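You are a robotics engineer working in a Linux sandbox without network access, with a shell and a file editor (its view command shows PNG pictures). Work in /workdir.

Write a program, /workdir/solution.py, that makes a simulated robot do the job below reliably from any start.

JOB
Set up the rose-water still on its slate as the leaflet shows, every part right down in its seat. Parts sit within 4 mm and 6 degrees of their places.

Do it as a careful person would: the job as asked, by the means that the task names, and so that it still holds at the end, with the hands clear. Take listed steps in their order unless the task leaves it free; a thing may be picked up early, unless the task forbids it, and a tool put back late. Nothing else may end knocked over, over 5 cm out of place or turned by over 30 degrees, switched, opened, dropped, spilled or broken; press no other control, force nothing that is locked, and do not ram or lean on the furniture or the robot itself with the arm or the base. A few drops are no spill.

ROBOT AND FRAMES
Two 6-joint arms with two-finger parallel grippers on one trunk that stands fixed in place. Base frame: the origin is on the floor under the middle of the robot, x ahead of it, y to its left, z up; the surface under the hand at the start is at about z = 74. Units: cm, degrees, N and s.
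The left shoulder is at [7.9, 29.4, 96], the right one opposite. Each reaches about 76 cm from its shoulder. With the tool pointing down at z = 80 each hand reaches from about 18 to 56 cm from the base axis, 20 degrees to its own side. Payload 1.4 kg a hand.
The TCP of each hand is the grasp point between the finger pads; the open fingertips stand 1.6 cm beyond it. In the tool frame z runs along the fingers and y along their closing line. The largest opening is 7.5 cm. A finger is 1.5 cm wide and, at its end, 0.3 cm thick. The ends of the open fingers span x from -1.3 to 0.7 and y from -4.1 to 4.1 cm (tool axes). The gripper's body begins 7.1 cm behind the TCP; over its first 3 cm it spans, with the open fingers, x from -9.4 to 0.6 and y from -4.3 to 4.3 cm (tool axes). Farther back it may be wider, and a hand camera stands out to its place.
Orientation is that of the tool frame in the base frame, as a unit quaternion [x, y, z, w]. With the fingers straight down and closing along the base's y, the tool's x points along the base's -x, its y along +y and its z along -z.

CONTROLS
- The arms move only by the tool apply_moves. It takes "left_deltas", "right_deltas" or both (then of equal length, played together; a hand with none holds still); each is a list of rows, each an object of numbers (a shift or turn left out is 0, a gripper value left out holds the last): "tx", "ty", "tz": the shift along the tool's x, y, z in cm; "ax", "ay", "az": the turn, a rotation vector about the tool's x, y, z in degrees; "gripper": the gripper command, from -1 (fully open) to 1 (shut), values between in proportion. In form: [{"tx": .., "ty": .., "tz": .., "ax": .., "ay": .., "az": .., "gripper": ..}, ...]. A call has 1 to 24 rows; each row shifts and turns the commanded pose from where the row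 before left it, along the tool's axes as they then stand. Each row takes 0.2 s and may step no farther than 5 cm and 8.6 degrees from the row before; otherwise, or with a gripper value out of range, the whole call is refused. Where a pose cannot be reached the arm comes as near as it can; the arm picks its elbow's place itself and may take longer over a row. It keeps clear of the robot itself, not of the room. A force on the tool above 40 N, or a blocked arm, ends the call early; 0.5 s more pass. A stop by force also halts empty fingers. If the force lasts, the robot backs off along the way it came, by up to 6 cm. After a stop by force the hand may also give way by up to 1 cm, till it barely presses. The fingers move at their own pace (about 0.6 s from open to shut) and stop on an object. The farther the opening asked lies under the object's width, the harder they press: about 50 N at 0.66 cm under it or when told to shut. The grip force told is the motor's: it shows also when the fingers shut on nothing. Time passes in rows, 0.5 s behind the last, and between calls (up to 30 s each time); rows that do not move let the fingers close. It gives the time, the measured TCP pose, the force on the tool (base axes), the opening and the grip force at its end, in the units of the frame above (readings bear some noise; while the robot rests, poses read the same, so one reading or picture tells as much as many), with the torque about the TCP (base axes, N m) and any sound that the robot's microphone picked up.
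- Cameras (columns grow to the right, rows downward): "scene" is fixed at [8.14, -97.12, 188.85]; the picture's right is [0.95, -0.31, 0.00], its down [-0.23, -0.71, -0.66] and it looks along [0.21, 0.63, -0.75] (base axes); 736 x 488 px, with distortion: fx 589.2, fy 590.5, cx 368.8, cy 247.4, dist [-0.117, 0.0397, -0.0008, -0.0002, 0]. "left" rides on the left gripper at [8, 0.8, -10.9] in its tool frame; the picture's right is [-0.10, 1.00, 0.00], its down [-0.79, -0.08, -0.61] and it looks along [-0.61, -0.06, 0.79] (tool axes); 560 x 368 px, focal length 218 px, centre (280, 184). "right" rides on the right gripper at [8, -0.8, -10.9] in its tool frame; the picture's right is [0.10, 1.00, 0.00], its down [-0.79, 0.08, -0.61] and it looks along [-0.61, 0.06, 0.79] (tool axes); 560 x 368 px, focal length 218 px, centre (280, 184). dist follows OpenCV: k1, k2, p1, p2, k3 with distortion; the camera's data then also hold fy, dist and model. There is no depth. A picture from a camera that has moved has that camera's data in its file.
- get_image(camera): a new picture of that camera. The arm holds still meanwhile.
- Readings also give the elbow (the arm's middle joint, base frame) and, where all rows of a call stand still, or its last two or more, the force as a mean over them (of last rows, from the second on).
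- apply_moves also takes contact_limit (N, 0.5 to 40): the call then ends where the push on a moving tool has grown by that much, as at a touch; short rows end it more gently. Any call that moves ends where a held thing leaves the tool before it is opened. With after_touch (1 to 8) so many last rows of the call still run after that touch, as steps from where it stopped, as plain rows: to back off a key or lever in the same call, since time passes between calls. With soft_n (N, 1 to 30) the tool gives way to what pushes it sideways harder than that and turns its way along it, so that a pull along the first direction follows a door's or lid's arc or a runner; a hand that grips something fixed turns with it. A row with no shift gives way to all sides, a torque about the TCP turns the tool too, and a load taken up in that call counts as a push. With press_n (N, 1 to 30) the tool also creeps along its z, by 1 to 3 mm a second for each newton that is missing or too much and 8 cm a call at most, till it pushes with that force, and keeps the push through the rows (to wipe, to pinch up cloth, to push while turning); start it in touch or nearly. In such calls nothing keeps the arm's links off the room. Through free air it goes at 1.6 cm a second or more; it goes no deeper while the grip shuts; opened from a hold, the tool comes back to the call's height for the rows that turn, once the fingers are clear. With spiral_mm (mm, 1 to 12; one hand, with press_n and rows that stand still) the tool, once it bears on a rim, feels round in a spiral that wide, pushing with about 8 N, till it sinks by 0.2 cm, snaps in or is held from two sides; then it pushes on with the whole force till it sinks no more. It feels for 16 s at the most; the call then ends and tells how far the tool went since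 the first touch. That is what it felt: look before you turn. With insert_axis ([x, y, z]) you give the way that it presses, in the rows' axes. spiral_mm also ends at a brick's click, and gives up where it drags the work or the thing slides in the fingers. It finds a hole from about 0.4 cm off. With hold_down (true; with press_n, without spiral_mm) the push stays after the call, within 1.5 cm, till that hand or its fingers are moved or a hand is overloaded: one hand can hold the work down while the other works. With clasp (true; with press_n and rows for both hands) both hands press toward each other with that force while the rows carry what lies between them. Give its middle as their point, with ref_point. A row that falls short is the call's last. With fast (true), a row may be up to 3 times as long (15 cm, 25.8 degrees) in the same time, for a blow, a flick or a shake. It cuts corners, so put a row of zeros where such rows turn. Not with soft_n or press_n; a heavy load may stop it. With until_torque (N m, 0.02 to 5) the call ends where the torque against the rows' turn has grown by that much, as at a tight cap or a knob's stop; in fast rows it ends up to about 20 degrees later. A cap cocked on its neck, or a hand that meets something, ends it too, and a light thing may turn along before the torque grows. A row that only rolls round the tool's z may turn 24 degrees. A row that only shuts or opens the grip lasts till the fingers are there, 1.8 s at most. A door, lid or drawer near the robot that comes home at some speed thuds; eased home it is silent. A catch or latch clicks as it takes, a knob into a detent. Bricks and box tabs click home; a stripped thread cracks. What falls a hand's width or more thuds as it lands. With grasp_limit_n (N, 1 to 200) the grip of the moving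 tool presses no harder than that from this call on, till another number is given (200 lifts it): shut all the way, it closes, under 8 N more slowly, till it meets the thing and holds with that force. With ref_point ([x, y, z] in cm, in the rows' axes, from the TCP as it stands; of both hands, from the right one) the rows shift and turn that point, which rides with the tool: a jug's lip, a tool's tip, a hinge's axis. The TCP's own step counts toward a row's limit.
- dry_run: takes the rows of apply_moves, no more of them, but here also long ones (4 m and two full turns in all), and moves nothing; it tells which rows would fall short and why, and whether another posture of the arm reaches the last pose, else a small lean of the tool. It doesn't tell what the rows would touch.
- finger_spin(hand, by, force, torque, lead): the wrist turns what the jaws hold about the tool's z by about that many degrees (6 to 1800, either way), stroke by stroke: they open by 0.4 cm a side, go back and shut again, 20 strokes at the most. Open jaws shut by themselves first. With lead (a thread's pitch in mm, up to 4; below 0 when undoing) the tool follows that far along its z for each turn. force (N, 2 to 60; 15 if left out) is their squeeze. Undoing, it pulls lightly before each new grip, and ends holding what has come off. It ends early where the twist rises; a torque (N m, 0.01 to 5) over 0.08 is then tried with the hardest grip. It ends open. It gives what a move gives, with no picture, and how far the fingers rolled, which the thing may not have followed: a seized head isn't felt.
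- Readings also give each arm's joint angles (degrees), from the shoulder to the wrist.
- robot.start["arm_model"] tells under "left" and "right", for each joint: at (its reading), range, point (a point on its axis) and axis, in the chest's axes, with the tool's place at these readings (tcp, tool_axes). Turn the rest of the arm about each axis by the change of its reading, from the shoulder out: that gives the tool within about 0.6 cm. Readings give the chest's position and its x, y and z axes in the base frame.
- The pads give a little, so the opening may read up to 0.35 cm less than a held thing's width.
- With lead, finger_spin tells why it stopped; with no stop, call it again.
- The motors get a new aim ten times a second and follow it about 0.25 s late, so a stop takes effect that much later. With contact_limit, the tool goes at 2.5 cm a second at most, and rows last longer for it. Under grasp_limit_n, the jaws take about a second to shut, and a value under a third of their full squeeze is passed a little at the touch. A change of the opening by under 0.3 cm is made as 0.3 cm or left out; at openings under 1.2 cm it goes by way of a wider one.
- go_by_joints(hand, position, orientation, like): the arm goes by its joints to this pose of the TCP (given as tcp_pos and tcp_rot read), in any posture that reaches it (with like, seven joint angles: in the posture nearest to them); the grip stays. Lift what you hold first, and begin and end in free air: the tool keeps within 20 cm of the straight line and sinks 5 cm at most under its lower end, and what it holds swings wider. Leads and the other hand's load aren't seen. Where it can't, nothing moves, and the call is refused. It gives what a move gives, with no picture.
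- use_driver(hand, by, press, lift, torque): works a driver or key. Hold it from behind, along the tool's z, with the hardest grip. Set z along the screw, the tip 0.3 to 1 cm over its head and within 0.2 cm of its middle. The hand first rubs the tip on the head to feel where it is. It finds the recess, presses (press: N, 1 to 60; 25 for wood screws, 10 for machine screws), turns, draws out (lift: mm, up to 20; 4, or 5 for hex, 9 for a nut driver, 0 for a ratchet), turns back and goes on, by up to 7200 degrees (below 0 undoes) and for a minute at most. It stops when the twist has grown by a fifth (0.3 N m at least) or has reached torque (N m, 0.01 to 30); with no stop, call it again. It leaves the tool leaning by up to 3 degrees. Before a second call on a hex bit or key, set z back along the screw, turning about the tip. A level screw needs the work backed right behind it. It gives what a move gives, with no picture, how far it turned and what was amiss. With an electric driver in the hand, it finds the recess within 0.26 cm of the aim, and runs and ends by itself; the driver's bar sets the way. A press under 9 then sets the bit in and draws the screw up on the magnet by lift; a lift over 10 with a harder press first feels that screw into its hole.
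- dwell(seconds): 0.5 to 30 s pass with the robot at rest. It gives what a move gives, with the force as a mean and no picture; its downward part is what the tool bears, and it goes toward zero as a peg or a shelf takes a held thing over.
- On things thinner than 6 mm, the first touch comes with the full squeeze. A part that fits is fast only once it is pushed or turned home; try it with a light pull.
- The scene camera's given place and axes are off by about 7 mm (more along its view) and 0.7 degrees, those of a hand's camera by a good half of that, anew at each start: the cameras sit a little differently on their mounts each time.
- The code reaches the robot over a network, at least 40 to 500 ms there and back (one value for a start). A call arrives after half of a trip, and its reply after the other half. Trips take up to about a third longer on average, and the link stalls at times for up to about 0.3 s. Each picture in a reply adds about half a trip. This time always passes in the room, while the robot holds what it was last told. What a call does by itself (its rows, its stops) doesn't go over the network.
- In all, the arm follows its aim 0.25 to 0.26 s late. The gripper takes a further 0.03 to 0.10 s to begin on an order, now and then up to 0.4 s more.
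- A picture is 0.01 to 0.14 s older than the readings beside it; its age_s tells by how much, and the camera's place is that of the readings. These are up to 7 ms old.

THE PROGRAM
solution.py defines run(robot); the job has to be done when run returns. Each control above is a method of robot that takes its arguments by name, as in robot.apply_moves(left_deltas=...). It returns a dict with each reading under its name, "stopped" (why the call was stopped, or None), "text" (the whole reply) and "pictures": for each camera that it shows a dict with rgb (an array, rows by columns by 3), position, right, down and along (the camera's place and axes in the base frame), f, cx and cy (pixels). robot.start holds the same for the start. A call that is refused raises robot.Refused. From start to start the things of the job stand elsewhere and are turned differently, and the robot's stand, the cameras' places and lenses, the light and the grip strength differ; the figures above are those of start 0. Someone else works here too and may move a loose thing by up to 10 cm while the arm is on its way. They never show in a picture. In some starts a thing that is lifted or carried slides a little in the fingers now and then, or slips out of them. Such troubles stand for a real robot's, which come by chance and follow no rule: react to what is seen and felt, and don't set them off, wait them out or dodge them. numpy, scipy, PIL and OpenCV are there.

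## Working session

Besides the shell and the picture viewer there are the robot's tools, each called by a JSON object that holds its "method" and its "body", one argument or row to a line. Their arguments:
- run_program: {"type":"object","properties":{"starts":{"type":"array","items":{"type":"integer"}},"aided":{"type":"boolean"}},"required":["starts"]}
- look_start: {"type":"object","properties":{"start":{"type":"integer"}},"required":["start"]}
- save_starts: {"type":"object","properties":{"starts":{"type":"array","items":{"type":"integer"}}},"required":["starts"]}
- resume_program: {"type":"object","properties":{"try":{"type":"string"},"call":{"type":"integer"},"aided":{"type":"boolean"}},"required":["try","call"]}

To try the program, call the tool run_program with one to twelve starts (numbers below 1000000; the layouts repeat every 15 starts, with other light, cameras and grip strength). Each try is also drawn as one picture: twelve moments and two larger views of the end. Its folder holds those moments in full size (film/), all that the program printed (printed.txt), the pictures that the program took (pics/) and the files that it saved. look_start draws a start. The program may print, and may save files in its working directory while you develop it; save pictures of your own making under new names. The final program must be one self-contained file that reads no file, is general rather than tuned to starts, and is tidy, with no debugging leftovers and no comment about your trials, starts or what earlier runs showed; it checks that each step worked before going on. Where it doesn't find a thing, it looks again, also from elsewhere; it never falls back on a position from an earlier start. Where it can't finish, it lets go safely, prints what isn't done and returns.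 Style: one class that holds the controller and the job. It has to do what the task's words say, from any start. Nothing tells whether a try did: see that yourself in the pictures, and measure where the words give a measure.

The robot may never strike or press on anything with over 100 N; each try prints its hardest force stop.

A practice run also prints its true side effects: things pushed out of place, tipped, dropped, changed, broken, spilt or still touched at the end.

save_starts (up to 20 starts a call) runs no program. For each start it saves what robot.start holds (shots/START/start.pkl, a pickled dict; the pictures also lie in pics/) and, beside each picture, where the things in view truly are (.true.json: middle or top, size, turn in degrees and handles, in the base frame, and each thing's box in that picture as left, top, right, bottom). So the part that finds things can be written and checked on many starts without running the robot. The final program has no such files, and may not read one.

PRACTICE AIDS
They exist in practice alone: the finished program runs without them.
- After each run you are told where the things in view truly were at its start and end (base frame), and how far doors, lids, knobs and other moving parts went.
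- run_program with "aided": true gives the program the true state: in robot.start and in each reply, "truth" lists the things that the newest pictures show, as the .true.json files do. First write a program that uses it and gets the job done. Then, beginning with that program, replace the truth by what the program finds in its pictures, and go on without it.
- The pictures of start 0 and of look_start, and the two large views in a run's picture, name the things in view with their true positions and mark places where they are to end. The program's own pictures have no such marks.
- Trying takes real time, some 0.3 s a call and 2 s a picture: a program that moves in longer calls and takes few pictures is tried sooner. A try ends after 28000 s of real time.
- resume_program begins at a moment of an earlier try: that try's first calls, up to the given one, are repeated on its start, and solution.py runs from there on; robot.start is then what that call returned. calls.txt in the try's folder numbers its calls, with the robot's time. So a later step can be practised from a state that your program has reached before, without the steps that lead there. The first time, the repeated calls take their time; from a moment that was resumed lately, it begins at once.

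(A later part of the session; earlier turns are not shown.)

```bash
cd /workdir && grep -H "left the tool\|slipped" runs/*/printed.txt | cut -c1-170 | tail -50; cat build.py; cat devjob.py; cat src/g_see.py
```

```text
runs/017_start2/printed.txt:Setback: the right arm was stopped: stopped in row 5 (right hand): the held thing left the tool; the commanded pose is now the measured one.
runs/020_start20/printed.txt:Setback: the right arm was stopped: stopped in row 6 (right hand): the held thing left the tool; the commanded pose is now the measured one.
runs/020_start20/printed.txt:Setback: the left arm was stopped: stopped in row 6 (left hand): the held thing left the tool; the commanded pose is now the measured one.
runs/020_start20/printed.txt:Setback: the right arm was stopped: stopped in row 5 (right hand): the held thing left the tool; the commanded pose is now the measured one.
runs/020_start22/printed.txt:Setback: the right arm was stopped: stopped in row 6 (right hand): the held thing left the tool; the commanded pose is now the measured one.
runs/022_start20/printed.txt:Setback: the left arm was stopped: stopped in row 7 (left hand): the held thing left the tool; the commanded pose is now the measured one.
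runs/022_start22/printed.txt:Setback: the left arm was stopped: stopped in row 5 (left hand): the held thing left the tool; the commanded pose is now the measured one.
runs/023_start34/printed.txt:Setback: the left arm was stopped: stopped in row 6 (left hand): the held thing left the tool; the commanded pose is now the measured one.
runs/028_start38/printed.txt:still.Setback: the right arm was stopped: stopped in row 9 (right hand): the held thing left the tool; the commanded pose is now the measured
runs/033_start42/printed.txt:Setback: the left arm was stopped: stopped in row 6 (left hand): the held thing left the tool; the commanded pose is now the measured one.
runs/033_start45/printed.txt:Setback: the right arm was stopped: stopped in row 6 (right hand): the held thing left the tool; the commanded pose is now the measured one.
runs/033_start45/printed.txt:Setback: the left arm was stopped: stopped in row 5 (left hand): the held thing left the tool; the commanded pose is now the measured one.
runs/036_start45/printed.txt:Setback: the right arm was stopped: stopped in row 4 (right hand): the held thing left the tool; the commanded pose is now the measured one.
runs/036_start47/printed.txt:Setback: the right arm was stopped: stopped in row 9 (right hand): the held thing left the tool; the commanded pose is now the measured one.
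runs/036_start47/printed.txt:Setback: the left arm was stopped: stopped in row 4 (left hand): the held thing left the tool; the commanded pose is now the measured one.
runs/038_start55/printed.txt:Setback: the left arm was stopped: stopped in row 11 (left hand): the held thing left the tool; the commanded pose is now the measured one.
runs/038_start56/printed.txt:Setback: the left arm was stopped: stopped in row 4 (left hand): the held thing left the tool; the commanded pose is now the measured one.
runs/038_start58/printed.txt:Setback: the left arm was stopped: stopped in row 5 (left hand): the held thing left the tool; the commanded pose is now the measured one.
runs/042_start74/printed.txt:Setback: the left arm was stopped: stopped in row 5 (left hand): the held thing left the tool; the commanded pose is now the measured one.
runs/043_start65/printed.txt:Setback: the left arm was stopped: stopped in row 7 (left hand): the held thing left the tool; the commanded pose is now the measured one.
runs/043_start65/printed.txt:Setback: the left arm was stopped: stopped in row 6 (left hand): the held thing left the tool; the commanded pose is now the measured one.
runs/048_start108/printed.txt:Setback: the left arm was stopped: stopped in row 6 (left hand): the held thing left the tool; the commanded pose is now the measured one.
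runs/048_start109/printed.txt:Setback: the right arm was stopped: stopped in row 1 (right hand): the held thing left the tool; the commanded pose is now the measured one.
runs/051_start113/printed.txt:Setback: the left arm was stopped: stopped in row 6 (left hand): the held thing left the tool; the commanded pose is now the measured one.
runs/051_start116/printed.txt:Setback: the right arm was stopped: stopped in row 6 (right hand): the held thing left the tool; the commanded pose is now the measured one.
runs/054_start127/printed.txt:Setback: the left arm was stopped: stopped in row 6 (left hand): the held thing left the tool; the commanded pose is now the measured one.
runs/054_start128/printed.txt:Setback: the left arm was stopped: stopped in row 6 (left hand): the held thing left the tool; the commanded pose is now the measured one.
import glob,sys
code=''.join(open(f).read() for f in sorted(glob.glob('/workdir/src/*.py')))
open('/workdir/still.py','w').write(code)
if 'final' in sys.argv: open('/workdir/solution.py','w').write(code)
"dev: verbose job wrapper"
from devrun import *
def kind(p): return getattr(p.finish,'func',p.finish).__name__
class D(Dev):
    cur=None; verbose=1
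    def say(s,*a):
        print(*a,file=s.log,flush=True)
    def __init__(s,robot):
        s.log=open('log.txt','w'); super().__init__(robot)
    def off(s):
        th=s.cur
        if th is None or th.T is None: return ''
        T=s.place(th); G=s.seat_pose(th.name); d=T[:3,3]-G[:3,3]
        return 'off %s tilt %.1f'%(d,angle(T[:3,2],Z)) if norm(d)<14 else ''
    def glide(s,arm,T,*a,**k):
        super().glide(arm,T,*a,**k); H=s.hand(arm)
        s.say('  glide err',H[:3,3]-T[:3,3],'%.1f'%np.degrees(norm(untwist(inv(T)@H)[3:])),s.off())
    def search(s,th,views,fallen=False):
        O=super().search(th,views,fallen)
        if fallen: s.say('SEARCH',[short(t.name) for t in th],*['%s%s t%d %.2f/%.2f'%(short(o.thing.name),o.place.round(1),angle(o.T[:3,2],Z),o.rank,o.rating) for o in O[:4]])
        return O
    def accept(s,o,least):
        was=o.thing.T; super().accept(o,least)
        if was is None and o.thing.T is not None and s.inland is not None and least!=.4: t=s.truth.get(o.thing.name,{}); s.say('FOUND',o.thing.name,o.place,'%d'%angle(o.T[:3,2],Z),'%.2f'%o.rating,'true',t.get('centre'),t.get('tilt'))
    def recover(s,th):
        s.say('RECOVER width',th.holder.width); super().recover(th)
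    def put_aside(s,th):
        s.say('ASIDE',th.name,th.misses); super().put_aside(th)
    def move(s,th,early=False):
        try: super().move(th,early)
        except Exception:
            import traceback; s.say('GIVEUP',traceback.format_exc()); raise
    def lose(s,th):
        s.say('LOSE',th.name,th.T[:3,3],s.truth.get(th.name,{}).get('centre')); super().lose(th)
    def survey(s):
        t=time.time(); super().survey(); save(s,'survey'); s.say('SURVEY %.0f'%(time.time()-t))
    def set_down(s,th,T,steady):
        s.say('SET_DOWN',th.name,T[:3,3],T[:3,2],steady); super().set_down(th,T,steady)
    def tell(s,n,arms,sups,t=None):
        e=''
        if t and t.name in s.truth and t.T is not None: e='true c%s foot %.1f tilt %s'%(s.truth[t.name]['centre'],s.truth[t.name]['foot_top_z'][0],s.truth[t.name]['tilt'])
        bad=[short(k)+':%.2f/%d'%(x.share,x.length) for sp in sups for k,x in sp.items() if k in s.things and x.share<.33 and x.length>20]
        s.say(' look',n,''.join(a.name[0] for a in arms),*['%.2f/%d'%(sp[t.name].share,sp[t.name].length) for sp in sups if t and t.name in sp],s.off(),e,*bad)
    def look(s,arm):
        v=super().look(arm); s.tell(v.n,[arm],[v.support]); return v
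    def absorb(s,v,*a):
        s.lastsup=getattr(s,'lastsup',[])[-5:]+[super().absorb(v,*a).support]; return v
    def confirm(s,t,*arms):
        s.lastsup=[]
        try: b=super().confirm(t,*arms)
        except Setback: s.tell(s.nshot,arms,s.lastsup,t); raise
        s.tell('%d%s'%(s.nshot,'*'*(len(s.lastsup)//len(arms)-1)),arms,b.supports,t); return b
    def follow(s,arm,path,push=None):
        super().follow(arm,path,push)
        if push and len(push)==11 and push[0]: s.say('  rub',s.off())
    def pick(s,th,p):
        s.cur=None; s.say('PICK',th.name,p.arm.name,'cost %.1f pitch %d %s t=%d'%(p.cost,angle((th.T@p.grip)[:3,2],-Z),kind(p),s.t)); super().pick(th,p); s.say(' width',p.arm.width,'gap',p.gap)
    def shove(s,r,p):
        s.say('SHOVE',r.name,p.cost,p.way,p.T[:3,3],'true',s.truth.get(r.name,{}).get('centre')); super().shove(r,p); s.say(' shoved to',r.T[:3,3],'true',s.truth.get(r.name))
    def rake(s,th,p):
        s.say('RAKE',th.name,middle(th,th.T),'draw',p.draw,'total %.1f'%p.total); super().rake(th,p)
    def withdraw(s,arm,gap,T):
        if abs(arm.width-gap)>.5: s.say('  WITHDRAW width',arm.width,'gap',gap)
        super().withdraw(arm,gap,T)
    def pass_on(s,th,plan):
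        p=plan; s.say('PASS',th.name,p.arm.name,middle(th,p.target),'gap',p.gap); super().pass_on(th,p)
    def insert(s,th):
        s.cur=th; s.say('INSERT',th.name); super().insert(th); s.say('DONE',th.name,s.off())
def call_of(run,n):
    return [int(l.split()[0]) for l in open(f'/workdir/runs/{run}/calls.txt') if 'get_image' in l][n-1]
def resumed(robot,run,n,cls=D):
    "a builder as it stood right after look n of that run"
    J=offline(int(run.split('start')[1])%15,cls); J.log=open('log.txt','w'); os.makedirs('snap',exist_ok=True)
    v=J.load('/workdir/runs/'+run,n); J.absorb(v); J.robot=robot; J.nshot=n; return J
SEATS={BURNER:(7.5,1.8),BOTTLE:(-8.5,1.8),WICK:(7.5,4),CONE:(-8.5,6.6),STOVE:(7.5,1.8),TRIPOD:(-8.5,1.8),BOILER:(7.5,8.8),POT:(-8.5,13),SIEVE:(7.5,15.8),COIL:(-8.5,11.8),COLUMN:(7.5,16.8),HELMET:(7.5,21.8),PIPE:(-.5,22.4),DIAL:(7.5,31.0)}
def report(J):
    tr=J.robot.get_image(camera='scene').get('truth')
    if tr is None: return
    for o in tr: J.truth[o['name']]=o
    if SLATE not in J.truth: return
    S=J.truth[SLATE]; bad=[]; R=turn(Z,S['yaw']+90)
    for n,(y,z) in SEATS.items():
        o=J.truth.get(n)
        if not o: bad.append(short(n)+' unseen'); continue
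        d=np.r_[o['centre'][:2],o['foot_top_z'][0]]-np.r_[S['centre'][:2],74]-R@[0,y,z]
        if norm(d[:2])>.33 or abs(d[2])>.21 or o['tilt']>3: bad.append('%s %s tilt %s'%(short(n),d.round(1),o['tilt']))
    for n,p,a in ((BOILER,180,0),(PIPE,360,0)):
        if n in J.truth and abs((J.truth[n]['yaw']-S['yaw']-a+p/2)%p-p/2)>4: bad.append('%s yaw %s'%(short(n),J.truth[n]['yaw']))
    print('CHECK',bad or 'all good','looks',J.nshot)
def hook(J):
    import still
    def p(*a):
        print(*a); J.say(a[0].replace('Setback:','SETBACK'))
    still.print=p; return J
def main(robot):
    J=hook(D(robot))
    try: J.work()
    finally: report(J)
class Dropper(D):
    "practice: lets go of some parts on the way"
    def arm_drops(s,share,only=None):
        r=np.random.default_rng(int(os.getcwd().split('start')[-1])); s.drops={}
        for n in STEPS:
            k,f=r.choice([1,2,2,2,3,4]),r.uniform(.25,1)
            if r.random()<share and (not only or short(n) in only): s.drops[n]=[k,f]
        return s
    def follow(s,arm,path,push=None):
        d=arm.held and s.drops.get(arm.held.name)
        if d:
            d[0]-=1
            if d[0]==0:
                super().follow(arm,path[:max(1,int(len(path)*d[1]))]); s.say('DROP',arm.held.name,s.place(arm.held)[:3,3])
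                s.send(arm,[{'gripper':float(1-opening(arm.gap,1.5)/3.75)}]); s.robot.dwell(seconds=1); s.send(arm,[{'gripper':1.0}]); raise Setback('practice drop')
        super().follow(arm,path,push)
def drops(robot,share,only=None):
    J=hook(Dropper(robot).arm_drops(share,only))
    try: J.work()
    finally: report(J)
def carry_on(robot,run,n):
    J=hook(resumed(robot,run,n))
    try:
        for _ in range(20):
            for name in J.undone()[:1]: J.say('MOVE',name); J.move(J.things[name])
    finally: J.stand_back(); report(J)
def first(robot,count):
    J=hook(D(robot))
    try:
        J.survey()
        for n in STEPS: J.move(J.things[n],True)
        for n in list(STEPS)[:count]: J.move(J.things[n])
    except Setback as e: print('GAVE UP',e)
    J.stand_back()
def surveyed(robot):
    "only the first sweep and stock-taking"
    J=hook(D(robot)); views=J.sweep(0); J.take_stock(views); save(J,'stock')
    out=[]
    for n,t in J.things.items():
        o=J.truth.get(n)
        if t.T is None: out.append(short(n)+' MISSING')
        elif o and n!=LEAFLET and norm(middle(t,t.T)[:2]-o['centre'][:2])>2: out.append('%s off %s'%(short(n),(middle(t,t.T)-o['centre']).round(1)))
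    print('STOCK',out or 'all found')
    # ------------------------------------------------------------------------------------------------- seeing

    def shoot(self, arm):
        """A new view from a hand's camera."""
        picture = self.robot.get_image(camera=arm.name)['pictures'][arm.name]
        q = backward(arm, self.camera_reading(picture) @ inv(arm.mount))
        arm.q = arm.q if np.isnan(q).any() else q
        rgb = np.asarray(picture['rgb'])
        return Record(arm=arm, q={a.name: a.q for a in self.arms}, width={a.name: a.width for a in self.arms},
                      f=picture['f'], middle=np.array([picture['cx'], picture['cy']]) - 0.5, rgb=rgb,
                      size=np.array(rgb.shape[1::-1]), tones=tones(rgb), maps={}, support={}, wander=0)

    def stage(self, view):
        """All that the view's camera may see: the pose of each from the camera, and its twists for the state."""
        hands = {arm.name: self.hand_link(arm, view.q[arm.name]) for arm in self.arms}
        mount_at = slice(view.arm.at.stop - 6, view.arm.at.stop)
        view.T, A_camera = self.linked(hands[view.arm.name], view.arm.mount, mount_at)
        links = {}
        for name, (T, A) in hands.items():
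            for side, body in self.fingers.items():
                links[name, side] = body, T @ pose(Y * side * view.width[name] / 2), A
            links[name, 0] = self.palm, T, A
        for name, thing in self.things.items():
            if thing.T is not None:
                parent = hands[thing.holder.name] if thing.holder else self.parent_link(None)
                links[name] = thing.body, *self.linked(parent, thing.T, thing.at)
        return {key: Record(key=key, body=body, T=inv(view.T) @ T, A=adjoint(inv(T)) @ (A - A_camera))
                for key, (body, T, A) in links.items()}

    def hidden(self, view, items, points):
        """Which points, given from the camera, are out of the picture or behind something."""
        out = ~in_frame(view, points)
        other = self.other(view.arm)
        balls = self.balls(other, view.q[other.name], view.width[other.name])[FINGER_BALLS:]
        centres, far = carry(inv(view.T), balls[:, :3]), norm(points, axis=1, keepdims=True)
        along = np.clip(points @ centres.T / far, 0, far)
        out |= ((centres ** 2).sum(1) - 2 * along * (points @ centres.T / far) + along ** 2 < balls[:, 3] ** 2).any(1)
        for item in items.values():
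            centre = middle(item, item.T)
            along = np.clip(points @ centre / far[:, 0], 0, far[:, 0])
            aside = norm(points * along[:, None] / far - centre, axis=1)
            live = np.flatnonzero(~out & (aside < item.body.radius + 0.2))
            if len(live):
                back = inv(item.T)
                out[live] = blocked(item.body, back[:3, 3], carry(back, points[live]))
        return out

    def show_edges(self, view, items, only=None):
        """Gives each item the edge points that it shows in the view; returns the items that show enough."""
        drawn = []
        for item in items.values():
            centre = middle(item, item.T)
            aside = angle(centre, Z) - np.degrees(np.arcsin(min(item.body.radius / norm(centre), 1)))
            if aside < 57 and (item.key == only if only else item.body is not self.palm and item.key != LEAFLET):
                edges = outline(item.body, inv(item.T)[:3, 3])
                item.edges = edges[np.arange(len(edges)) * 0.618 % 1 < 32 / norm(centre)]
                drawn.append(item)
        if not drawn:
            return []
        out = self.hidden(view, items, np.vstack([carry(item.T, item.edges[:, :3]) for item in drawn]))
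        for item, gone in zip(drawn, np.split(out, np.cumsum([len(item.edges) for item in drawn]))):
            item.edges = item.edges[~gone]
        return [item for item in drawn if len(item.edges) >= 12]

    def line_up(self, view):
        """Moves the state roughly onto the picture wherever it is too unsure for matching edge by edge."""
        kept = self.P
        shown = self.show_edges(view, self.stage(view))
        groups = {}
        for item in shown:
            thing = self.things.get(item.key)
            loose = thing and (thing.holder or thing.name in view.doubted)
            groups.setdefault(item.key if loose else item.key[0] if thing is None else 'table', []).append(item)
        for key in sorted(groups, key=lambda key: (key != view.arm.name, key != 'table')):
            now = self.stage(view)
            lead = now[max(groups[key], key=lambda item: len(item.edges)).key]
            offsets = [inv(lead.T) @ now[item.key].T for item in groups[key]]
            edges = np.vstack([np.c_[carry(T, item.edges[:, :3]), item.edges[:, 3:] @ T[:3, :3].T]
                               for T, item in zip(offsets, groups[key])])
            covariance = lead.A @ self.P @ lead.A.T
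            J = pixel_slopes(view, lead.T, edges[:, :3], edge_normals(view, lead.T, edges)[1])
            if ((J @ covariance) * J).sum(1).mean() > 1 and len(edges) >= 30:
                found = match_edges([(view, lead.T, edges)], covariance * 1.5, self.rng)
                self.learn(lead.A, found, sigmas(0.01, 0.03))
        self.P = kept

    def absorb(self, view, doubted=()):
        """Updates the state from a view's edges, and notes how well each thing in it is borne out."""
        for arm in self.arms:
            T = forward(arm, view.q[arm.name])[0]
            travel = untwist(inv(arm.seen_at) @ T)
            memory = np.exp(-norm(travel[:3]) / 25 - norm(travel[3:]))
            at = np.arange(len(self.x))[arm.at][WANDER]
            self.x[at] *= memory
            self.P[at] *= memory
            self.P[:, at] *= memory
            self.P[np.ix_(at, at)] += (1 - memory ** 2) * ARM_ERRORS[3]
            arm.seen_at = T
        prior, view.doubted = self.x.copy(), doubted
        self.line_up(view)
        shown = self.show_edges(view, self.stage(view))
        for item in shown:
            item.near, item.slack = trace(view, item.T, item.edges), np.zeros(6)
        for blur in (1.5, 1.5, 1.2, 1, 0.8, 0.8, 0.7, 0.7):
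            now, info, pull = self.stage(view), np.zeros_like(self.P), np.zeros_like(self.x)
            for item in shown:
                item.T, item.A = now[item.key].T, now[item.key].A
                self.weigh_edges(view, item, blur)
                info += item.A.T @ item.info @ item.A
                pull += item.A.T @ item.pull
            P = np.linalg.solve(np.eye(len(self.x)) + self.P @ info, self.P)
            step = prior + P @ (pull + info @ (self.x - prior)) - self.x
            self.x = self.x + step
            for item in shown:
                item.slack = item.play @ (item.pull - item.info @ item.A @ step)
        self.P = (P + P.T) / 2
        self.settle_state()
        view.wander = self.x[view.arm.at][WANDER].copy()
        view.support = {item.key: Record(share=item.support, length=item.near.share.sum(),
                                         far=np.median(norm(carry(item.T, item.edges[:, :3]), axis=1)))
                        for item in shown}
        return view

    @staticmethod
    def weigh_edges(view, item, blur):
        """What an item's edges say about its pose from the camera, allowing for faults of its model."""
        T = item.T @ twist(item.slack)
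        weight, error, J = edge_errors(view, T, item.near, blur)
        item.support = weight.sum() / item.near.share.sum()
        weight *= 0.6 * np.clip((item.support - 0.3) / 0.15, 0, 1)
        info = J.T @ (J * weight[:, None])
        centre = item.edges[:, :3].mean(0)
        ray, size = inv(T)[:3, 3] - centre, 0.5 + norm(item.edges[:, :3].std(0))
        play = sigmas(0.015 + 0.0012 * norm(ray), 2 / size)
        play[:3, :3] += np.outer(ray, ray) * ((0.025 + 0.0008 * norm(ray)) / size) ** 2
        item.play = adjoint(pose(centre)) @ play @ adjoint(pose(centre)).T
        soften = inv(np.eye(6) + info @ item.play)
        item.info, item.pull = soften @ info, soften @ (J.T @ (weight * error) + info @ item.slack)

    def tally(self, support):
        """Counts for each thing how often in a row it hasn't been where it should be."""
        for name, seen in support.items():
            if name in self.things and seen.length > 20 and seen.far > 8 and not 0.33 < seen.share < 0.45:
                plain = seen.share < 0.2 and seen.length > 50
                self.things[name].misses = self.things[name].misses + 1 + plain if seen.share < 0.4 else 0

    def look(self, arm):
        view = self.absorb(self.shoot(arm))
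        self.tally(view.support)
        return view

    def slacken(self, thing, scale):
        """Allows for a thing having slid in the fingers or on what it stands on."""
        if thing.holder:
            about = adjoint(inv(thing.T))
            slack = about @ sigmas([0.25, 0.08, 0.25], [1.5, 4, 1.5]) @ about.T
        else:
            slack = self.standing(thing.T, 0.2) + (scale > 1) * sigmas(0.06, 1.5)
        self.loosen(thing, slack * scale ** 2)

    def confirm(self, thing, *arms):
        """Looks at a thing, which has to be about where it is thought to be; a poor fit is tried with more slack."""
        views, before, fits = [self.shoot(arm) for arm in arms], self.belief(), []
        for scale, order in ((0, 1), (2, 1), (4, -1)):
            self.believe(before)
            self.slacken(thing, scale)
            for arm in arms:
                self.jolt(arm, scale / 3)
            supports = [self.absorb(view, [thing.name]).support for view in views[::order]]
            seen = [s[thing.name] for s in supports if thing.name in s] or [Record(share=0.5, length=1)]
            share = np.average([s.share for s in seen], weights=[s.length ** 0.5 for s in seen])
            fits.append(Record(merit=share - 0.02 * scale, belief=self.belief(), supports=supports))
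            if all(s.share > 0.56 - 1.2 / s.length for s in seen):
                break
        best = max(fits, key=lambda fit: fit.merit)
        self.believe(best.belief if best.merit > 0.37 else before)
        for support in best.supports:
            self.tally(support)
        if best.merit <= 0.37:
            thing.misses = 2
            raise Setback(f'the {thing.name} isn\'t where it was')
        if thing.name == BOILER:
            self.check_handles(thing, views)
        return best

    def check_handles(self, boiler, views):
        """Only its handles show how the boiler is turned, so they are also tried by themselves, all the way round."""
        def rating(a):
            sights = [(view, T, edges[np.hypot(*edges[:, :2].T) > 6.3])
                      for view, T, edges in self.sights(boiler, self.place(boiler) @ spin(a), views)]
            sights = [sight for sight in sights if len(sight[2]) > 3]
            fit = sights and polish(sights, sigmas(0.08, [0.5, 0.5, 1.5]), np.zeros(6))
            return fit.merit / (fit.length + 15) if fit else 0

        for view in views:
            view.items = self.stage(view)
        if rating(0) < 0.3:
            best = max(range(-90, 90, 4), key=rating)
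            if abs(best) > 8 and rating(best) > max(rating(0) + 0.1, 0.28):
                self.put(boiler, boiler.T @ spin(best), sigmas(0.2, 2))
                raise Setback(f'the {boiler.name} is turned otherwise than it seemed')
```

```bash
cd /workdir && for f in runs/*/log.txt; do awk -v f=$f '/^PICK/{p=$0} /left the tool/{print f, p}' $f; done | cut -c1-120; echo; grep -H "DROP dial" -A6 runs/*/log.txt | grep "DROP\|LOSE\|FOUND" | cut -c1-170 | head -30; grep -H "FOUND dial" runs/*/log.txt | cut -c1-170 | head -40; cat devrun.py
```

```text
runs/017_start2/log.txt PICK receiving bottle right cost 0.3 pitch 45 staged 0 t=136
runs/020_start20/log.txt PICK petal column right cost 1.7 pitch 54 staged 1 t=53
runs/020_start20/log.txt PICK spirit burner left cost 1.5 pitch 39 staged 0 t=187
runs/020_start20/log.txt PICK wick holder right cost 2.0 pitch 50 staged 0 t=650
runs/020_start22/log.txt PICK vapour pipe right cost 0.3 pitch 44 staged 0 t=638
runs/022_start20/log.txt PICK black stove ring left cost 1.0 pitch 39 staged 0 t=411
runs/022_start22/log.txt PICK copper boiler left cost 1.5 pitch 43 staged 0 t=373
runs/023_start34/log.txt PICK copper boiler left cost 2.4 pitch 52 staged 0 t=768
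runs/033_start42/log.txt PICK copper helmet left cost 0.8 pitch 40 insert t=693
runs/033_start45/log.txt PICK steel drip cone right cost 0.1 pitch 44 insert t=263
runs/033_start45/log.txt PICK black stove ring left cost 0.7 pitch 35 insert t=373
runs/036_start45/log.txt PICK cooling coil right cost 0.2 pitch 52 insert t=581
runs/036_start47/log.txt PICK copper helmet right cost 1.2 pitch 55 insert t=731
runs/036_start47/log.txt PICK copper helmet left cost 8.3 pitch 49 set_down t=835
runs/038_start55/log.txt PICK petal sieve left cost 3.3 pitch 55 insert t=699
runs/038_start56/log.txt PICK petal column left cost 4.5 pitch 68 insert t=800
runs/038_start58/log.txt PICK black stove ring left cost 0.6 pitch 35 insert t=347
runs/042_start74/log.txt PICK spirit burner left cost 1.0 pitch 39 insert t=61
runs/043_start65/log.txt PICK black stove ring left cost 1.0 pitch 39 insert t=456
runs/043_start65/log.txt PICK copper boiler left cost 1.9 pitch 44 insert t=661

runs/023_start30/log.txt:DROP dial thermometer [ 52.88 -10.73  91.9 ]
runs/023_start30/log.txt-LOSE dial thermometer [ 52.61 -10.93  91.77] [65.8, -4.0, 78.7]
runs/023_start34/log.txt:DROP dial thermometer [ 52.63 -45.47  81.34]
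runs/023_start34/log.txt-LOSE dial thermometer [ 52.66 -45.48  81.34] [72.4, -43.0, 79.0]
runs/022_start20/log.txt:FOUND dial thermometer [ 69.01 -32.04  75.59] 0 0.58 true [69.6, -32.5, 75.5] 0
runs/023_start30/log.txt:FOUND dial thermometer [53.97 -9.56 76.9 ] 51 0.51 true [52.7, -10.3, 76.8] 52
runs/023_start34/log.txt:FOUND dial thermometer [ 72.91 -42.99  75.49] 179 0.45 true [72.2, -42.8, 75.6] 180
runs/023_start34/log.txt:FOUND dial thermometer [ 72.93 -42.98  75.44] 179 0.47 true [72.2, -42.8, 75.6] 180
runs/023_start34/log.txt:FOUND dial thermometer [ 73.27 -43.1   75.43] 179 0.47 true [72.5, -43.0, 75.6] 180
runs/023_start34/log.txt:FOUND dial thermometer [ 49.75 -41.48  75.51] 179 0.54 true [49.0, -41.4, 75.6] 180
runs/033_start45/log.txt:FOUND dial thermometer [67.79 25.23 75.48] 179 0.58 true [66.8, 24.5, 75.6] 180
runs/033_start45/log.txt:FOUND dial thermometer [71.36  4.68 75.57] 179 0.46 true [70.4, 3.9, 75.6] 180
runs/033_start45/log.txt:FOUND dial thermometer [71.35  4.69 75.57] 179 0.46 true [70.4, 3.9, 75.6] 180
runs/033_start45/log.txt:FOUND dial thermometer [65.65 -0.55 75.8 ] 89 0.50 true [64.7, -1.3, 75.8] 92
runs/033_start45/log.txt:FOUND dial thermometer [65.82 -0.47 75.74] 90 0.45 true [64.7, -1.3, 75.8] 92
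runs/033_start45/log.txt:FOUND dial thermometer [65.65 -0.54 75.83] 89 0.45 true [64.7, -1.3, 75.8] 92
runs/036_start50/log.txt:FOUND dial thermometer [ 69.03 -32.15  75.54] 0 0.60 true [69.6, -32.5, 75.5] 0
runs/043_start65/log.txt:FOUND dial thermometer [63.92  4.5  75.81] 90 0.50 true [64.8, 4.0, 75.8] 92
runs/043_start65/log.txt:FOUND dial thermometer [47.39 10.55 75.58] 179 0.55 true [48.1, 10.1, 75.6] 180
runs/043_start65/log.txt:FOUND dial thermometer [37.02  9.59 75.87] 91 0.54 true [37.7, 9.0, 75.8] 92
"dev wrapper: logs looks and calls"
from dev import *
import os
class Dev(StillBuilder):
    def __init__(s,robot):
        s.nshot=0; s.t=0; s.calls=[]; s.truth={}; super().__init__(robot); os.makedirs('snap',exist_ok=True)
    def read(s,reply):
        s.t=reply.get('time_s',0); s.last=reply; return super().read(reply)
    def state(s):
        return dict(x=s.x.copy(),P=s.P.copy(),seated=list(s.seated),lost=dict(s.lost),inland=None if s.inland is None else s.inland.astype(np.float16),things={n:(t.T,t.holder and t.holder.name) for n,t in s.things.items()},extra={n:{k:v for k,v in vars(t).items() if k in('gap','misses','laid')} for n,t in s.things.items()},
          arms={a.name:{k:v for k,v in vars(a).items() if k!='held'} for a in s.arms})
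    def restore(s,d):
        s.x=d['x'].copy(); s.P=d['P'].astype(float); s.seated=list(d['seated']); s.inland=d.get('inland'); s.lost=dict(d.get('lost',{})); A={a.name:a for a in s.arms}
        for a in s.arms: vars(a).update(d['arms'][a.name]); a.held=None; a.table=list(a.table)
        for n,(T,h) in d['things'].items():
            t=s.things[n]; t.T=T; t.holder=A.get(h)
            if h: A[h].held=t
            vars(t).update(d.get('extra',{}).get(n,{}))
    def shoot(s,arm):
        g=s.robot.get_image; box=[]
        class Spy:
            def get_image(_,**k): box.append(g(**k)); return box[0]
        r=s.robot; s.robot=Spy()
        try: v=super().shoot(arm)
        finally: s.robot=r
        for o in box[0].get('truth',[]): s.truth[o['name']]=o
        s.nshot+=1; v.n=s.nshot
        d={k:x for k,x in vars(v).items() if k not in('arm','tones','maps','rgb')}; d['arm']=arm.name
        pickle.dump(dict(view=d,state=s.state(),truth=box[0].get('truth'),t=s.t,jpg=cv2.imencode('.png',v.rgb)[1]),open('snap/%03d.pkl'%v.n,'wb'))
        return v
    def load(s,run,n,restore=True):
        d=pickle.load(open('%s/snap/%03d.pkl'%(run,n),'rb'))
        if restore: s.restore(d['state'])
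        v=Record(**d['view']); v.arm=s.arms[v.arm=='right']; v.rgb=cv2.imdecode(d['jpg'],1); v.tones=tones(v.rgb); v.maps={}; v.wander=0; v.truth=d['truth']; return v
class Null:
    def __init__(s,start=0): s.start=pickle.load(open(f'/workdir/shots/{start}/start.pkl','rb'))
def offline(start=0,cls=Dev):
    J=cls.__new__(cls); J.nshot=0; J.t=0; J.calls=[]; J.truth={}; StillBuilder.__init__(J,Null(start)); return J
def save(J,tag): pickle.dump(J.state(),open('snap/%s.pkl'%tag,'wb'))
```

```bash
cd /workdir && cat src/j_move.py; sed -n 1,250p src/i_plan.py
```

```text
    # ------------------------------------------------------------------------------------------------- moving

    def send(self, arm, rows, **options):
        """Plays rows; after a stop the arm's aim is set anew to where it rests."""
        try:
            reply = self.read(self.robot.apply_moves(**{arm.name + '_deltas': rows}, **options))
            stopped = reply['stopped'] or 'out of reach' in reply['text'] and 'it fell short'
        except self.robot.Refused as refusal:
            stopped = refusal
        if stopped:
            self.read(self.robot.dwell(seconds=1))
            arm.aim = arm.q - arm.lag[:, 0] - self.droop(arm, arm.q)
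            arm.lag_doubt[:, 0, 0] += 1
            T = forward(arm, arm.aim)[0]
            with suppress(self.robot.Refused):
                self.read(self.robot.go_by_joints(
                    hand=arm.name, position=T[:3, 3].tolist(), like=np.insert(arm.aim, 2, 0).tolist(),
                    orientation=Rotation.from_matrix(T[:3, :3]).as_quat().tolist()))
            raise Setback(f'the {arm.name} arm was stopped: {stopped}')

    def drive(self, arm, aims):
        """Leads the arm's aim through postures, one for each row."""
        chain = [arm.aim]
        for aim in np.clip(aims, LOWEST - 2.5, HIGHEST + 2.5):
            size = untwist(inv(forward(arm, chain[-1])[0]) @ forward(arm, aim)[0])
            count = int(max(norm(size[:3]) / 4.2, np.degrees(norm(size[3:])) / 7.2)) + 1
            chain += list(np.linspace(chain[-1], aim, count + 1)[1:])
        T = forward(arm, np.array(chain))[0]
        steps = [untwist(move) * np.repeat([1, np.degrees(1)], 3) for move in inv(T[:-1]) @ T[1:]]
        rows = [dict(zip(('tx', 'ty', 'tz', 'ax', 'ay', 'az'), values.tolist())) for values in steps]
        for first in range(0, len(rows), 24):
            self.send(arm, rows[first:first + 24])
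        arm.aim = chain[-1]

    @staticmethod
    def droop(arm, q, push=0):
        """How far the weight of what the hand holds bends each joint, where its seat bears so many newtons."""
        if not arm.held:
            return 0
        T, points, axes = forward(arm, q)
        levers = carry(T @ arm.held.T, [arm.held.body.centre]) - points
        return (axes * np.cross(levers, 0.01 * (push - WEIGHTS.get(arm.held.name, 0.3)) * Z)).sum(1) / STIFFNESS

    def follow(self, arm, path, push=None):
        """Takes the arm through postures, each joint aimed ahead by its sag and drag, which free moves teach.

        A move that may meet something has a downward push in newtons for each posture.
        """
        aims, slid, start = [], np.zeros(6), arm.q
        lag = np.clip(start - arm.aim - self.droop(arm, start), arm.lag @ [1, -1.5], arm.lag @ [1, 1.5])
        for move, q, load in zip(np.diff(np.vstack([start, path]), axis=0), path, push or [0] * len(path)):
            slid = np.where(slid * move < 0, move, slid + move)
            lag = lag + (arm.lag[:, 0] - np.sign(move) * arm.lag[:, 1] - lag) * np.minimum(abs(move) / 0.1, 1)
            aims.append(q - lag - self.droop(arm, q, load))
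        self.drive(arm, aims)
        self.jolt(arm, push is not None)
        arm.lag_doubt[:, 0, 0] += 0.002 + (0.012 * abs(path[-1] - start).max()) ** 2
        arm.lag_doubt[:, 1, 1] += 0.0003
        for j in np.flatnonzero((push is None) & (abs(slid) > 0.5)):
            slope, doubt = np.array([1, -np.sign(slid[j])]), arm.lag_doubt[j]
            gain = doubt @ slope / (slope @ doubt @ slope + 0.02)
            miss = arm.q[j] - path[-1][j] + lag[j] - slope @ arm.lag[j]
            arm.lag[j] = np.clip(arm.lag[j] + gain * miss, [-5, 0.05], [5, 1.6])
            doubt -= np.outer(gain, slope @ doubt)

    def postures(self, arm, poses):
        path = self.joints_for(arm, np.array(poses))
        if not (abs(path - (LOWEST + HIGHEST) / 2) < (HIGHEST - LOWEST) / 2 + 3).all():
            raise Setback(f'the {arm.name} hand can\'t reach there')
        return path

    def glide(self, arm, T, speed=0.7, push=None):
        """Takes the hand straight to the pose T, by so many cm a row; there it may push down with some newtons."""
        start = self.hand(arm)
        move = untwist(inv(start) @ T)
        count = int(max(norm(move[:3]), 14 * norm(move[3:])) / speed) + 2
        shares = list(1 - (1 - np.arange(1, count + 1) / count) ** 1.3) + [1, 1] * bool(push)
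        path = self.postures(arm, [start @ twist(move * share) for share in shares])
        self.follow(arm, path, push and [0] * count + [push / 2, push])

    def travel(self, arm, goal):
        path = self.route(arm, goal)
        if path is None:
            self.follow(arm, self.wriggle(arm))
            path = self.route(arm, goal)
        if path is None:
            raise Setback(f'no clear way for the {arm.name} arm')
        self.follow(arm, path)

    def open_to(self, arm, width):
        if abs(arm.width - width) > 0.3:
            self.send(arm, [{'gripper': float(1 - width / 3.75)}])

    def around_root(self, arm, heading, far, height, pitch, aim=None):
        """The posture with the hand so far out toward a heading, which counts outward from straight ahead."""
        p = arm.root + turn(Z, arm.side * heading) @ [far, 0, height - arm.root[2]]
        return self.joints_for(arm, pose(p, tool_turn(arm.side * (heading if aim is None else aim), pitch)))

    def park(self, arm):
        goal = self.around_root(arm, 25, 26, 101, 15)
        if abs(arm.q - goal).max() > 5:
            self.travel(arm, goal)
    # ----------------------------------------------------------------------------------------------- planning

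    def balls(self, arm, q, width, held=None):
        """The balls of an arm in the base frame, for one posture or many; those of a held thing come last."""
        T, joints, _ = self.posture(arm, q)
        sets = [hand_balls(arm.side, width)]
        if held is not None:
            points = held.body.cloud[spread(held.body.cloud, 1.1)]
            sets.append(np.c_[carry(held.T, points), np.tile([0.15, 0.6], (len(points), 1))])
        sets = [np.concatenate([carry(T, b[:, :3]), np.broadcast_to(b[:, 3:], q.shape[:-1] + (len(b), 2))], -1)
                for b in sets]
        return np.concatenate([sets[0], link_balls(joints)] + sets[1:], -2)

    def world(self, *without):
        """The poses of the things that stand free, but for those named."""
        return {name: t.T for name, t in self.things.items() if not (t.T is None or t.holder or name in without)}

    def free_space(self, points, world, others=None, table=TABLE):
        """How far points are from the table, the robot's beam, the things of a world and some other balls."""
        flat = points.reshape(-1, 3)
        d = np.where(flat[:, 0] > 25, flat[:, 2] - table, box_distance(flat, [25, -99, 0], [200, 99, table]))
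        d = np.minimum(d, box_distance(flat, [-30, -45, 0], [15, 45, 91]))
        low, high = flat.min(0, initial=999), flat.max(0, initial=-999)
        for name, T in world.items():
            body = self.things[name].body
            if box_distance(carry(T, [body.centre])[0], low, high) < body.radius + 9:
                local = carry(inv(T), flat)
                bound = box_distance(local, body.low, body.high)
                near = bound < np.minimum(d, 8)
                bound[near] = body.distance(local[near])
                d = np.minimum(d, bound)
        if others is not None:
            near = box_distance(flat, others[:, :3].min(0), others[:, :3].max(0)) < 20
            d[near] = np.minimum(d[near], ball_distance(flat[near], others))
        return d.reshape(points.shape[:-1])

    def gaps(self, arm, q, width, world, held=None, others=None):
        """For postures q the gap round each ball of the arm, and the balls."""
        balls = self.balls(arm, q, width, held)
        gaps = self.free_space(balls[..., :3], world, None if others is None else others + ARMS_APART) - balls[..., 3]
        for link in (ARM_BALLS - 3, ARM_BALLS - 2, ARM_BALLS - 1):
            own = norm(balls[..., :3] - balls[..., link, None, :3], axis=-1) - balls[..., 3] - 4
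            own[..., HAND_BALLS:ARM_BALLS] = np.inf
            gaps = np.minimum(gaps, own)
        return gaps, balls

    def headroom(self):
        """The height up to which a missing thing may reach."""
        return TABLE + max([min(2 * thing.body.radius + 1, 12) for thing in self.missing()], default=0)

    def other_balls(self, arm):
        other = self.other(arm)
        balls = self.balls(other, other.q, other.width, other.held)
        return balls[np.r_[0:FINGER_BALLS:5, FINGER_BALLS:ARM_BALLS, ARM_BALLS:len(balls):4]]

    def tightness(self, arm, T, width, world, clash=np.inf):
        """The cost of the hand at the poses T with these openings; more than a brush of its fingers is a clash."""
        q = self.joints_for(arm, T)
        cost = np.where(np.isfinite(strain(q)), 0.0, np.inf)
        for w in np.unique(width):
            some = np.isfinite(cost) & (width == w)
            if some.any():
                gaps, balls = self.gaps(arm, q[some], w, world)
                worst = (gaps / balls[..., 4]).min(-1)
                fits = (gaps > np.where(np.arange(ARM_BALLS) < FINGER_BALLS, -0.2, 0.2 * balls[..., 4])).all(-1)
                toll = 5 * np.maximum(1 - worst, 0) ** 2 + np.maximum(1 - worst / 3, 0) + 15 * (worst < 0.2)
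                cost[some] = toll + np.where(fits, 0, clash)
        return cost

    def reach_costs(self, arm, grips, T, rise, wanted=True):
        """The cost of each grip on a part at T for the arm's joints alone, there and so much higher."""
        hands = T @ grips.T
        cost = np.full(hands.shape[:2], np.inf)
        up, half = hands[..., 2, :], opening(grips.gap) / 2
        corners = ((8.6, 0, -11.7, 1.6), (0, 4, -8.5, 1.6), (0.6, half, 1.55, 0), (0, half, 1.55, 0),
                   (0.7, half + 2.5, -6, 0))
        lowest = np.min([up @ [x, 0, z, 1] - abs(up[..., 1]) * y - room for x, y, z, room in corners], axis=0)
        some = wanted & np.isfinite(grips.cost) & (up[..., 2] < 0.3) & (lowest > TABLE)
        some &= (hands[..., :2, 2] * (hands[..., :2, 3] - arm.root[:2])).sum(-1) > -28
        cost[some] = sum(strain(self.joints_for(arm, pose(h * Z) @ hands[some])) for h in (0, rise)) / 2
        return cost + ((angle(hands[..., :3, 2], -Z) - 38) / 45) ** 2 + grips.cost / 2

    def grip_costs(self, arm, grips, T, rise, world, wanted=True):
        """The full cost of each grip on a part at T, and the way by which the open hand comes and goes."""
        name, cost = grips.name, self.reach_costs(arm, grips, T, rise, wanted)
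        ways = np.zeros(cost.shape + (3,))
        width = np.broadcast_to(opening(grips.gap), cost.shape)
        hands, without, within = T @ grips.T, {k: v for k, v in world.items() if k != name}, {**world, name: T}
        shut = np.broadcast_to(grips.gap, cost.shape)
        for lift, gap, things, share in ((0, width, within, 1), (0, shut, without, 0.5),
                                         (rise / 2, shut, without, 0.3), (rise, shut, without, 0.3)):
            some = np.isfinite(cost)
            cost[some] += share * self.tightness(arm, pose(lift * Z) @ hands[some], gap[some], things)
        some = np.isfinite(cost)
        options = np.array([unit(up * Z - back * hands[some][:, :3, 2]) for up, back in ((0, 1), (1, 1.001), (1, 0))])
        tight = np.array([np.max([self.tightness(arm, pose(far * way) @ hands[some], width[some], within) * share
                                  for far, share in ((1, 1), (2.5, 1), (APPROACH, 2))], axis=0) for way in options])
        cost[some] += tight.min(0) / 2
        ways[some] = options[tight.argmin(0), np.arange(some.sum())]
        return cost, ways

    def graspable(self, thing):
        world = self.world()
        return any(self.grip_costs(arm, thing.grips, thing.T, LIFT, world)[0].min() < np.inf for arm in self.arms)

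    @staticmethod
    def fold(name, cost):
        """The least of the costs of grips that are alike by the part's symmetry."""
        return cost.reshape(STEPS[name].turns or SPINS, -1, cost.shape[1]).min(0)

    def transfer(self, name, source, target, world):
        """The best way to carry a part in one grip between two places, each a pose and the rise needed there."""
        best, grips, copies = None, self.things[name].grips, STEPS[name].turns or SPINS
        for arm in self.arms:
            usable = np.isfinite(sum(self.fold(name, self.reach_costs(arm, grips, *end)) for end in (source, target)))
            ends = []
            for end in (source, target):
                ends.append(self.grip_costs(arm, grips, *end, world, np.tile(usable, (copies, 1))))
                usable = usable & np.isfinite(self.fold(name, ends[-1][0]))
            total = sum(self.fold(name, cost) for cost, _ in ends)
            if total.min() < (best.cost if best else np.inf):
                first, kind = np.unravel_index(total.argmin(), total.shape)
                cost, ways = ends[0]
                take = min(range(first, SPINS, len(total)), key=lambda i: cost[i, kind])
                best = Record(arm=arm, cost=total.min(), total=total.min(), grip=grips.T[take, kind],
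                              gap=grips.gap[kind], rough=grips.rough[kind], way=ways[take, kind], rise=source[1],
                              finish=self.insert)
        return best

    def seating(self, thing, T, rise):
        """The best way to carry a part in one grip from the pose T to its seat when its turn has come."""
        name = thing.name
        return self.transfer(name, (T, rise), (self.seat_pose(name), STEPS[name].clear), self.world_before(name))

    def delivery(self, thing, T, rise):
        """How a thing, as it sits in the hand, is best turned at the pose T, and the open hand's way out; or None."""
        spins = ALL_ROUND[::SPINS // (STEPS[thing.name].turns or SPINS)]
        grips = Record(name=thing.name, T=spins @ inv(thing.T), gap=np.array([thing.holder.gap]), cost=0)
        cost, ways = self.grip_costs(thing.holder, grips, T, rise, self.world())
        best = cost.argmin(), 0
        return Record(spin=spins[best], exit=ways[best], cost=cost[best]) if np.isfinite(cost[best]) else None

    def seat_pose(self, name, ideal=False):
        """Where a part is to end: in line with the slate, on its base as that stands, will stand or ideally would."""
        def under(base):
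            known = base == SLATE or base in self.seated and not ideal
            return self.things[base].T if known else self.seat_pose(base, ideal)

        R = self.things[SLATE].T[:3, :3]
        if name == PIPE and self.racking:
            return self.things[STEPPED].T @ RACKED
        if name == PIPE:
            a, b = carry(under(HELMET), [6.8 * Z])[0], carry(under(COIL), [11.8 * Z])[0]
            x = unit(b - a + 5 * R[:, 2])
            y = unit(np.cross(R[:, 2], x))
            return pose((a + b) / 2 - 3.7 * R[:, 2], np.c_[x, y, np.cross(x, y)])
        base, seat, mouth = under(STEPS[name].base), STEPS[name].seat, STEPS[name].mouths[-1]
        return pose(carry(base, [seat[:3, 3] + mouth * Z])[0] - mouth * R[:, 2], R)

    def world_before(self, name):
        """The poses of the free things as they will be when it is a part's turn."""
        earlier = list(STEPS)[:list(STEPS).index(name)]
        return {**self.world(), **{part: self.seat_pose(part) for part in earlier if part not in self.seated}}

    def spots(self, thing, leaning, *worlds):
        """Poses for leaving a part at roomy places on the table, each with a cost; it may be left leaning, to fall."""
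        cells = CELLS[(self.inland > thing.body.radius + 4) & (CELLS[:, 0] < 64) & (CELLS[:, :2] % 2 == 0).all(1)]
        room = np.min([self.free_space(cells + h * Z, {k: T for k, T in world.items() if k != thing.name}, table=0)
                       for h in (1, 6, 11) for world in worlds], axis=0) - thing.body.radius
        costs = np.maximum(6 - room, 0) / 2 + norm(cells - self.place(thing)[:3, 3], axis=1) / 60
        order = [i for i in np.argsort(costs) if room[i] > 1.5]
        order = [order[k] for k in sorted(spread(cells[order], 8))[:24]]
        return [Record(T=pose(cells[i]) @ spin(23 * k + a) @ s.T, cost=2.5 + costs[i] + s.cost, rest=s.rest,
                       steady=s.steady)
                for s in stances(thing.name, thing.body) if s.steady or leaning for k, i in enumerate(order)
                for a in range(0, 360, 60 if s.T[2, 2] < 0.99 or STEPS[thing.name].turns else 360)]

    def staging(self, thing, now, later, leaning=False):
        """The best first move of a part, in the world now, on a way by up to three spots to its seat later.

        The more often the part has been laid down, the more it costs to lay it the same way up once more.
        """
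        def costs(T, rise, *worlds):
            each = [sum(self.grip_costs(arm, thing.grips, T, rise, world)[0] for world in worlds) / len(worlds)
                    if worlds else self.reach_costs(arm, thing.grips, T, rise) + 1 for arm in self.arms]
            row = np.ravel([self.fold(thing.name, cost) for cost in each])
            return np.flatnonzero(np.isfinite(row)), row[np.isfinite(row)], len(row)

        def joined(holding):
            """For each spot the least sum of a grip's cost there and its given cost."""
            return np.array([(holding[grips] + cost).min(initial=np.inf) for grips, cost, _ in rows])

        def merged(rows, extras):
            """For each grip the least of its costs in some rows, each with an extra."""
            holding = np.full(rows[0][2], np.inf)
            for (grips, cost, _), extra in zip(rows, extras):
                holding[grips] = np.minimum(holding[grips], cost + extra)
            return holding

        source, spots = (thing.T, self.rise(thing)), self.spots(thing, leaning, now, later)
        first = merged([costs(*source, now)], [0])
        last = merged([costs(self.seat_pose(thing.name), STEPS[thing.name].clear, later)], [0])
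        if not spots or np.isinf(first.min() + last.min()):
            return None
        rows, checked = [costs(spot.T, LIFT) for spot in spots], set()
        tolls, steady, rest = map(np.array, zip(*[(spot.cost, spot.steady, spot.rest) for spot in spots]))
        tolls += (2 * thing.laid + 6 * ~steady) * (abs(rest - thing.T[2, 2]) < 0.1)
        while len(checked) < 60:
            holding = last
            for _ in range(3):
                onward = np.where(steady, joined(holding), np.inf)
                fallen = np.where(rest[:, None] == rest, onward, np.inf).min(1) + 4
                onward = np.where(steady, onward, fallen) + tolls
                holding = np.minimum(last, merged(rows, onward))
            totals = joined(first) + onward
            if len(checked) > 12 and min(totals[list(checked)]) < totals.min() + 3:
                totals[[i not in checked for i in range(len(spots))]] = np.inf
            best = totals.argmin()
            if np.isinf(totals[best]):
                return None
            if best in checked:
                plan = self.transfer(thing.name, source, (spots[best].T, LIFT), now)
                plan.total, plan.finish = totals[best], partial(self.set_down, T=spots[best].T, steady=steady[best])
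                return plan
            rows[best] = costs(spots[best].T, LIFT, *([now] if later is now else [now, later]))
            checked.add(best)
        return None

    def relay(self, thing, world):
        """The best way for one hand to pick a part up and pass it in the air to the other, which can seat it."""
        ends = (thing.T, self.rise(thing)), (self.seat_pose(thing.name), STEPS[thing.name].clear)
        grips, turns = thing.grips, Rotation.from_quat(self.rng.normal(size=(4000, 4))).as_matrix()
        places = pose(self.rng.uniform([33, -10, 92], [44, 10, 104], (len(turns), 3)), turns) @ pose(-thing.body.centre)
        plans = []
        for giver in self.arms:
            sides = []
            for arm, end in zip((giver, self.other(giver)), ends):
                cost, ways = self.grip_costs(arm, grips, *end, world)
                some = np.unravel_index(np.argsort(cost + 6 * self.rng.random(cost.shape), axis=None)[:50], cost.shape)
                hand = hand_balls(arm.side, 4)[FINGER_BALLS % 4::4]
                sides.append(Record(arm=arm, grip=grips.T[some], gap=grips.gap[some[1]], way=ways[some],
                                    cost=cost[some] + 2 * strain(self.joints_for(arm, places[:, None] @ grips.T[some])),
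                                    hand=carry(grips.T[some], hand[:, :3]), size=hand[:, 3]))
            a, b = sides
            apart = (norm(a.hand[:, None, :, None] - b.hand[:, None], axis=-1) - a.size[:, None] - b.size).min((2, 3))
            total = a.cost[..., None] + b.cost[:, None] + np.where(apart > 6, 20 / apart, np.inf)
            least = total.min((1, 2))
            for n in np.argsort(least)[:min(np.isfinite(least).sum(), 60)]:
                i, j = np.unravel_index(total[n].argmin(), apart.shape)
                take, seat = (Record(arm=s.arm, grip=s.grip[k], gap=s.gap[k], way=s.way[k], rough=False,
```

```bash
cd /workdir && cat dev.py | head -40; grep -n "def tool_turn" -A6 src/*.py; ls old | tail; cp -r src old/src_ctx14; cat runs/052_start111/solution.py
```

```text
"dev helpers: replay, truth, overlays"
from still import *
import pickle,json,vw,time,sys,glob
np.set_printoptions(precision=2,suppress=True,linewidth=200)
def truth_pose(o,body=None):
    return pose([*o['centre'][:2],o['foot_top_z'][0]],turn(Z,o['yaw']))
def truths(s):
    T={}
    for c in ('scene','left','right'):
        for o in json.load(open(f'/workdir/shots/{s%15}/pics/000_{c}.true.json'))['things']: T[o['name']]=o
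    return T
def overlay(J,view,scale=2,only=None,crop=None,gamma=.8):
    im=((view.rgb[...,::-1]/255.)**gamma*255).astype(np.uint8); o=np.zeros(2)
    shown=J.show_edges(view,J.stage(view))
    if crop is not None:
        c,span=crop; c=carry(inv(view.T),[c])[0]; u=project(view,c); h=span*view.f/c[2]/2; scale=scale/(2*h); o=u-h
        im=cv2.warpAffine(im,np.array([[scale,0,-o[0]*scale],[0,scale,-o[1]*scale]]),(int(round(2*h*scale)),)*2,flags=cv2.INTER_CUBIC)
    else:
        im=cv2.warpAffine(im,np.array([[scale,0,0],[0,scale,0]],float),(int(560*scale),int(368*scale)),flags=cv2.INTER_CUBIC)
    for it in shown:
        if only is not None and it.key not in only: continue
        for u in (project(view,carry(it.T,it.edges[:,:3]))-o)*scale:
            if abs(u).max()<4000: cv2.circle(im,(int(u[0]*16),int(u[1]*16)),13,(255,255,0),-1,cv2.LINE_AA,4)
    return np.ascontiguousarray(im[::-1,::-1])
def short(k): return k.split()[-1][:4] if isinstance(k,str) and 'rest' not in k else k[:4] if isinstance(k,str) else k[0][0]+'+-'[k[1]<0]
def sup(view): return ' '.join('%s %.2f/%d'%(short(k),s.share,s.length) for k,s in view.support.items())
src/c_arm.py:55:def tool_turn(heading, pitch, roll=0.0):
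src/c_arm.py-56-    """The tool leaning by pitch from straight down toward a heading, with its camera below."""
src/c_arm.py-57-    return turn(Z, heading) @ turn(Y, -np.asarray(pitch)) @ DOWN @ turn(Z, roll)
src/c_arm.py-58-
src/c_arm.py-59-
src/c_arm.py-60-def strain(q):
src/c_arm.py-61-    """How awkward postures are; inf at the joints' ends."""
src_021
src_ctx10a
src_ctx11a
src_ctx11b
src_ctx12a
src_ctx12b
src_ctx13a
src_ctx13b
src_ctx8
src_ctx9a
import sys; sys.path.insert(0,'/workdir')
from devjob import *
def run(robot): first(robot,3)
```

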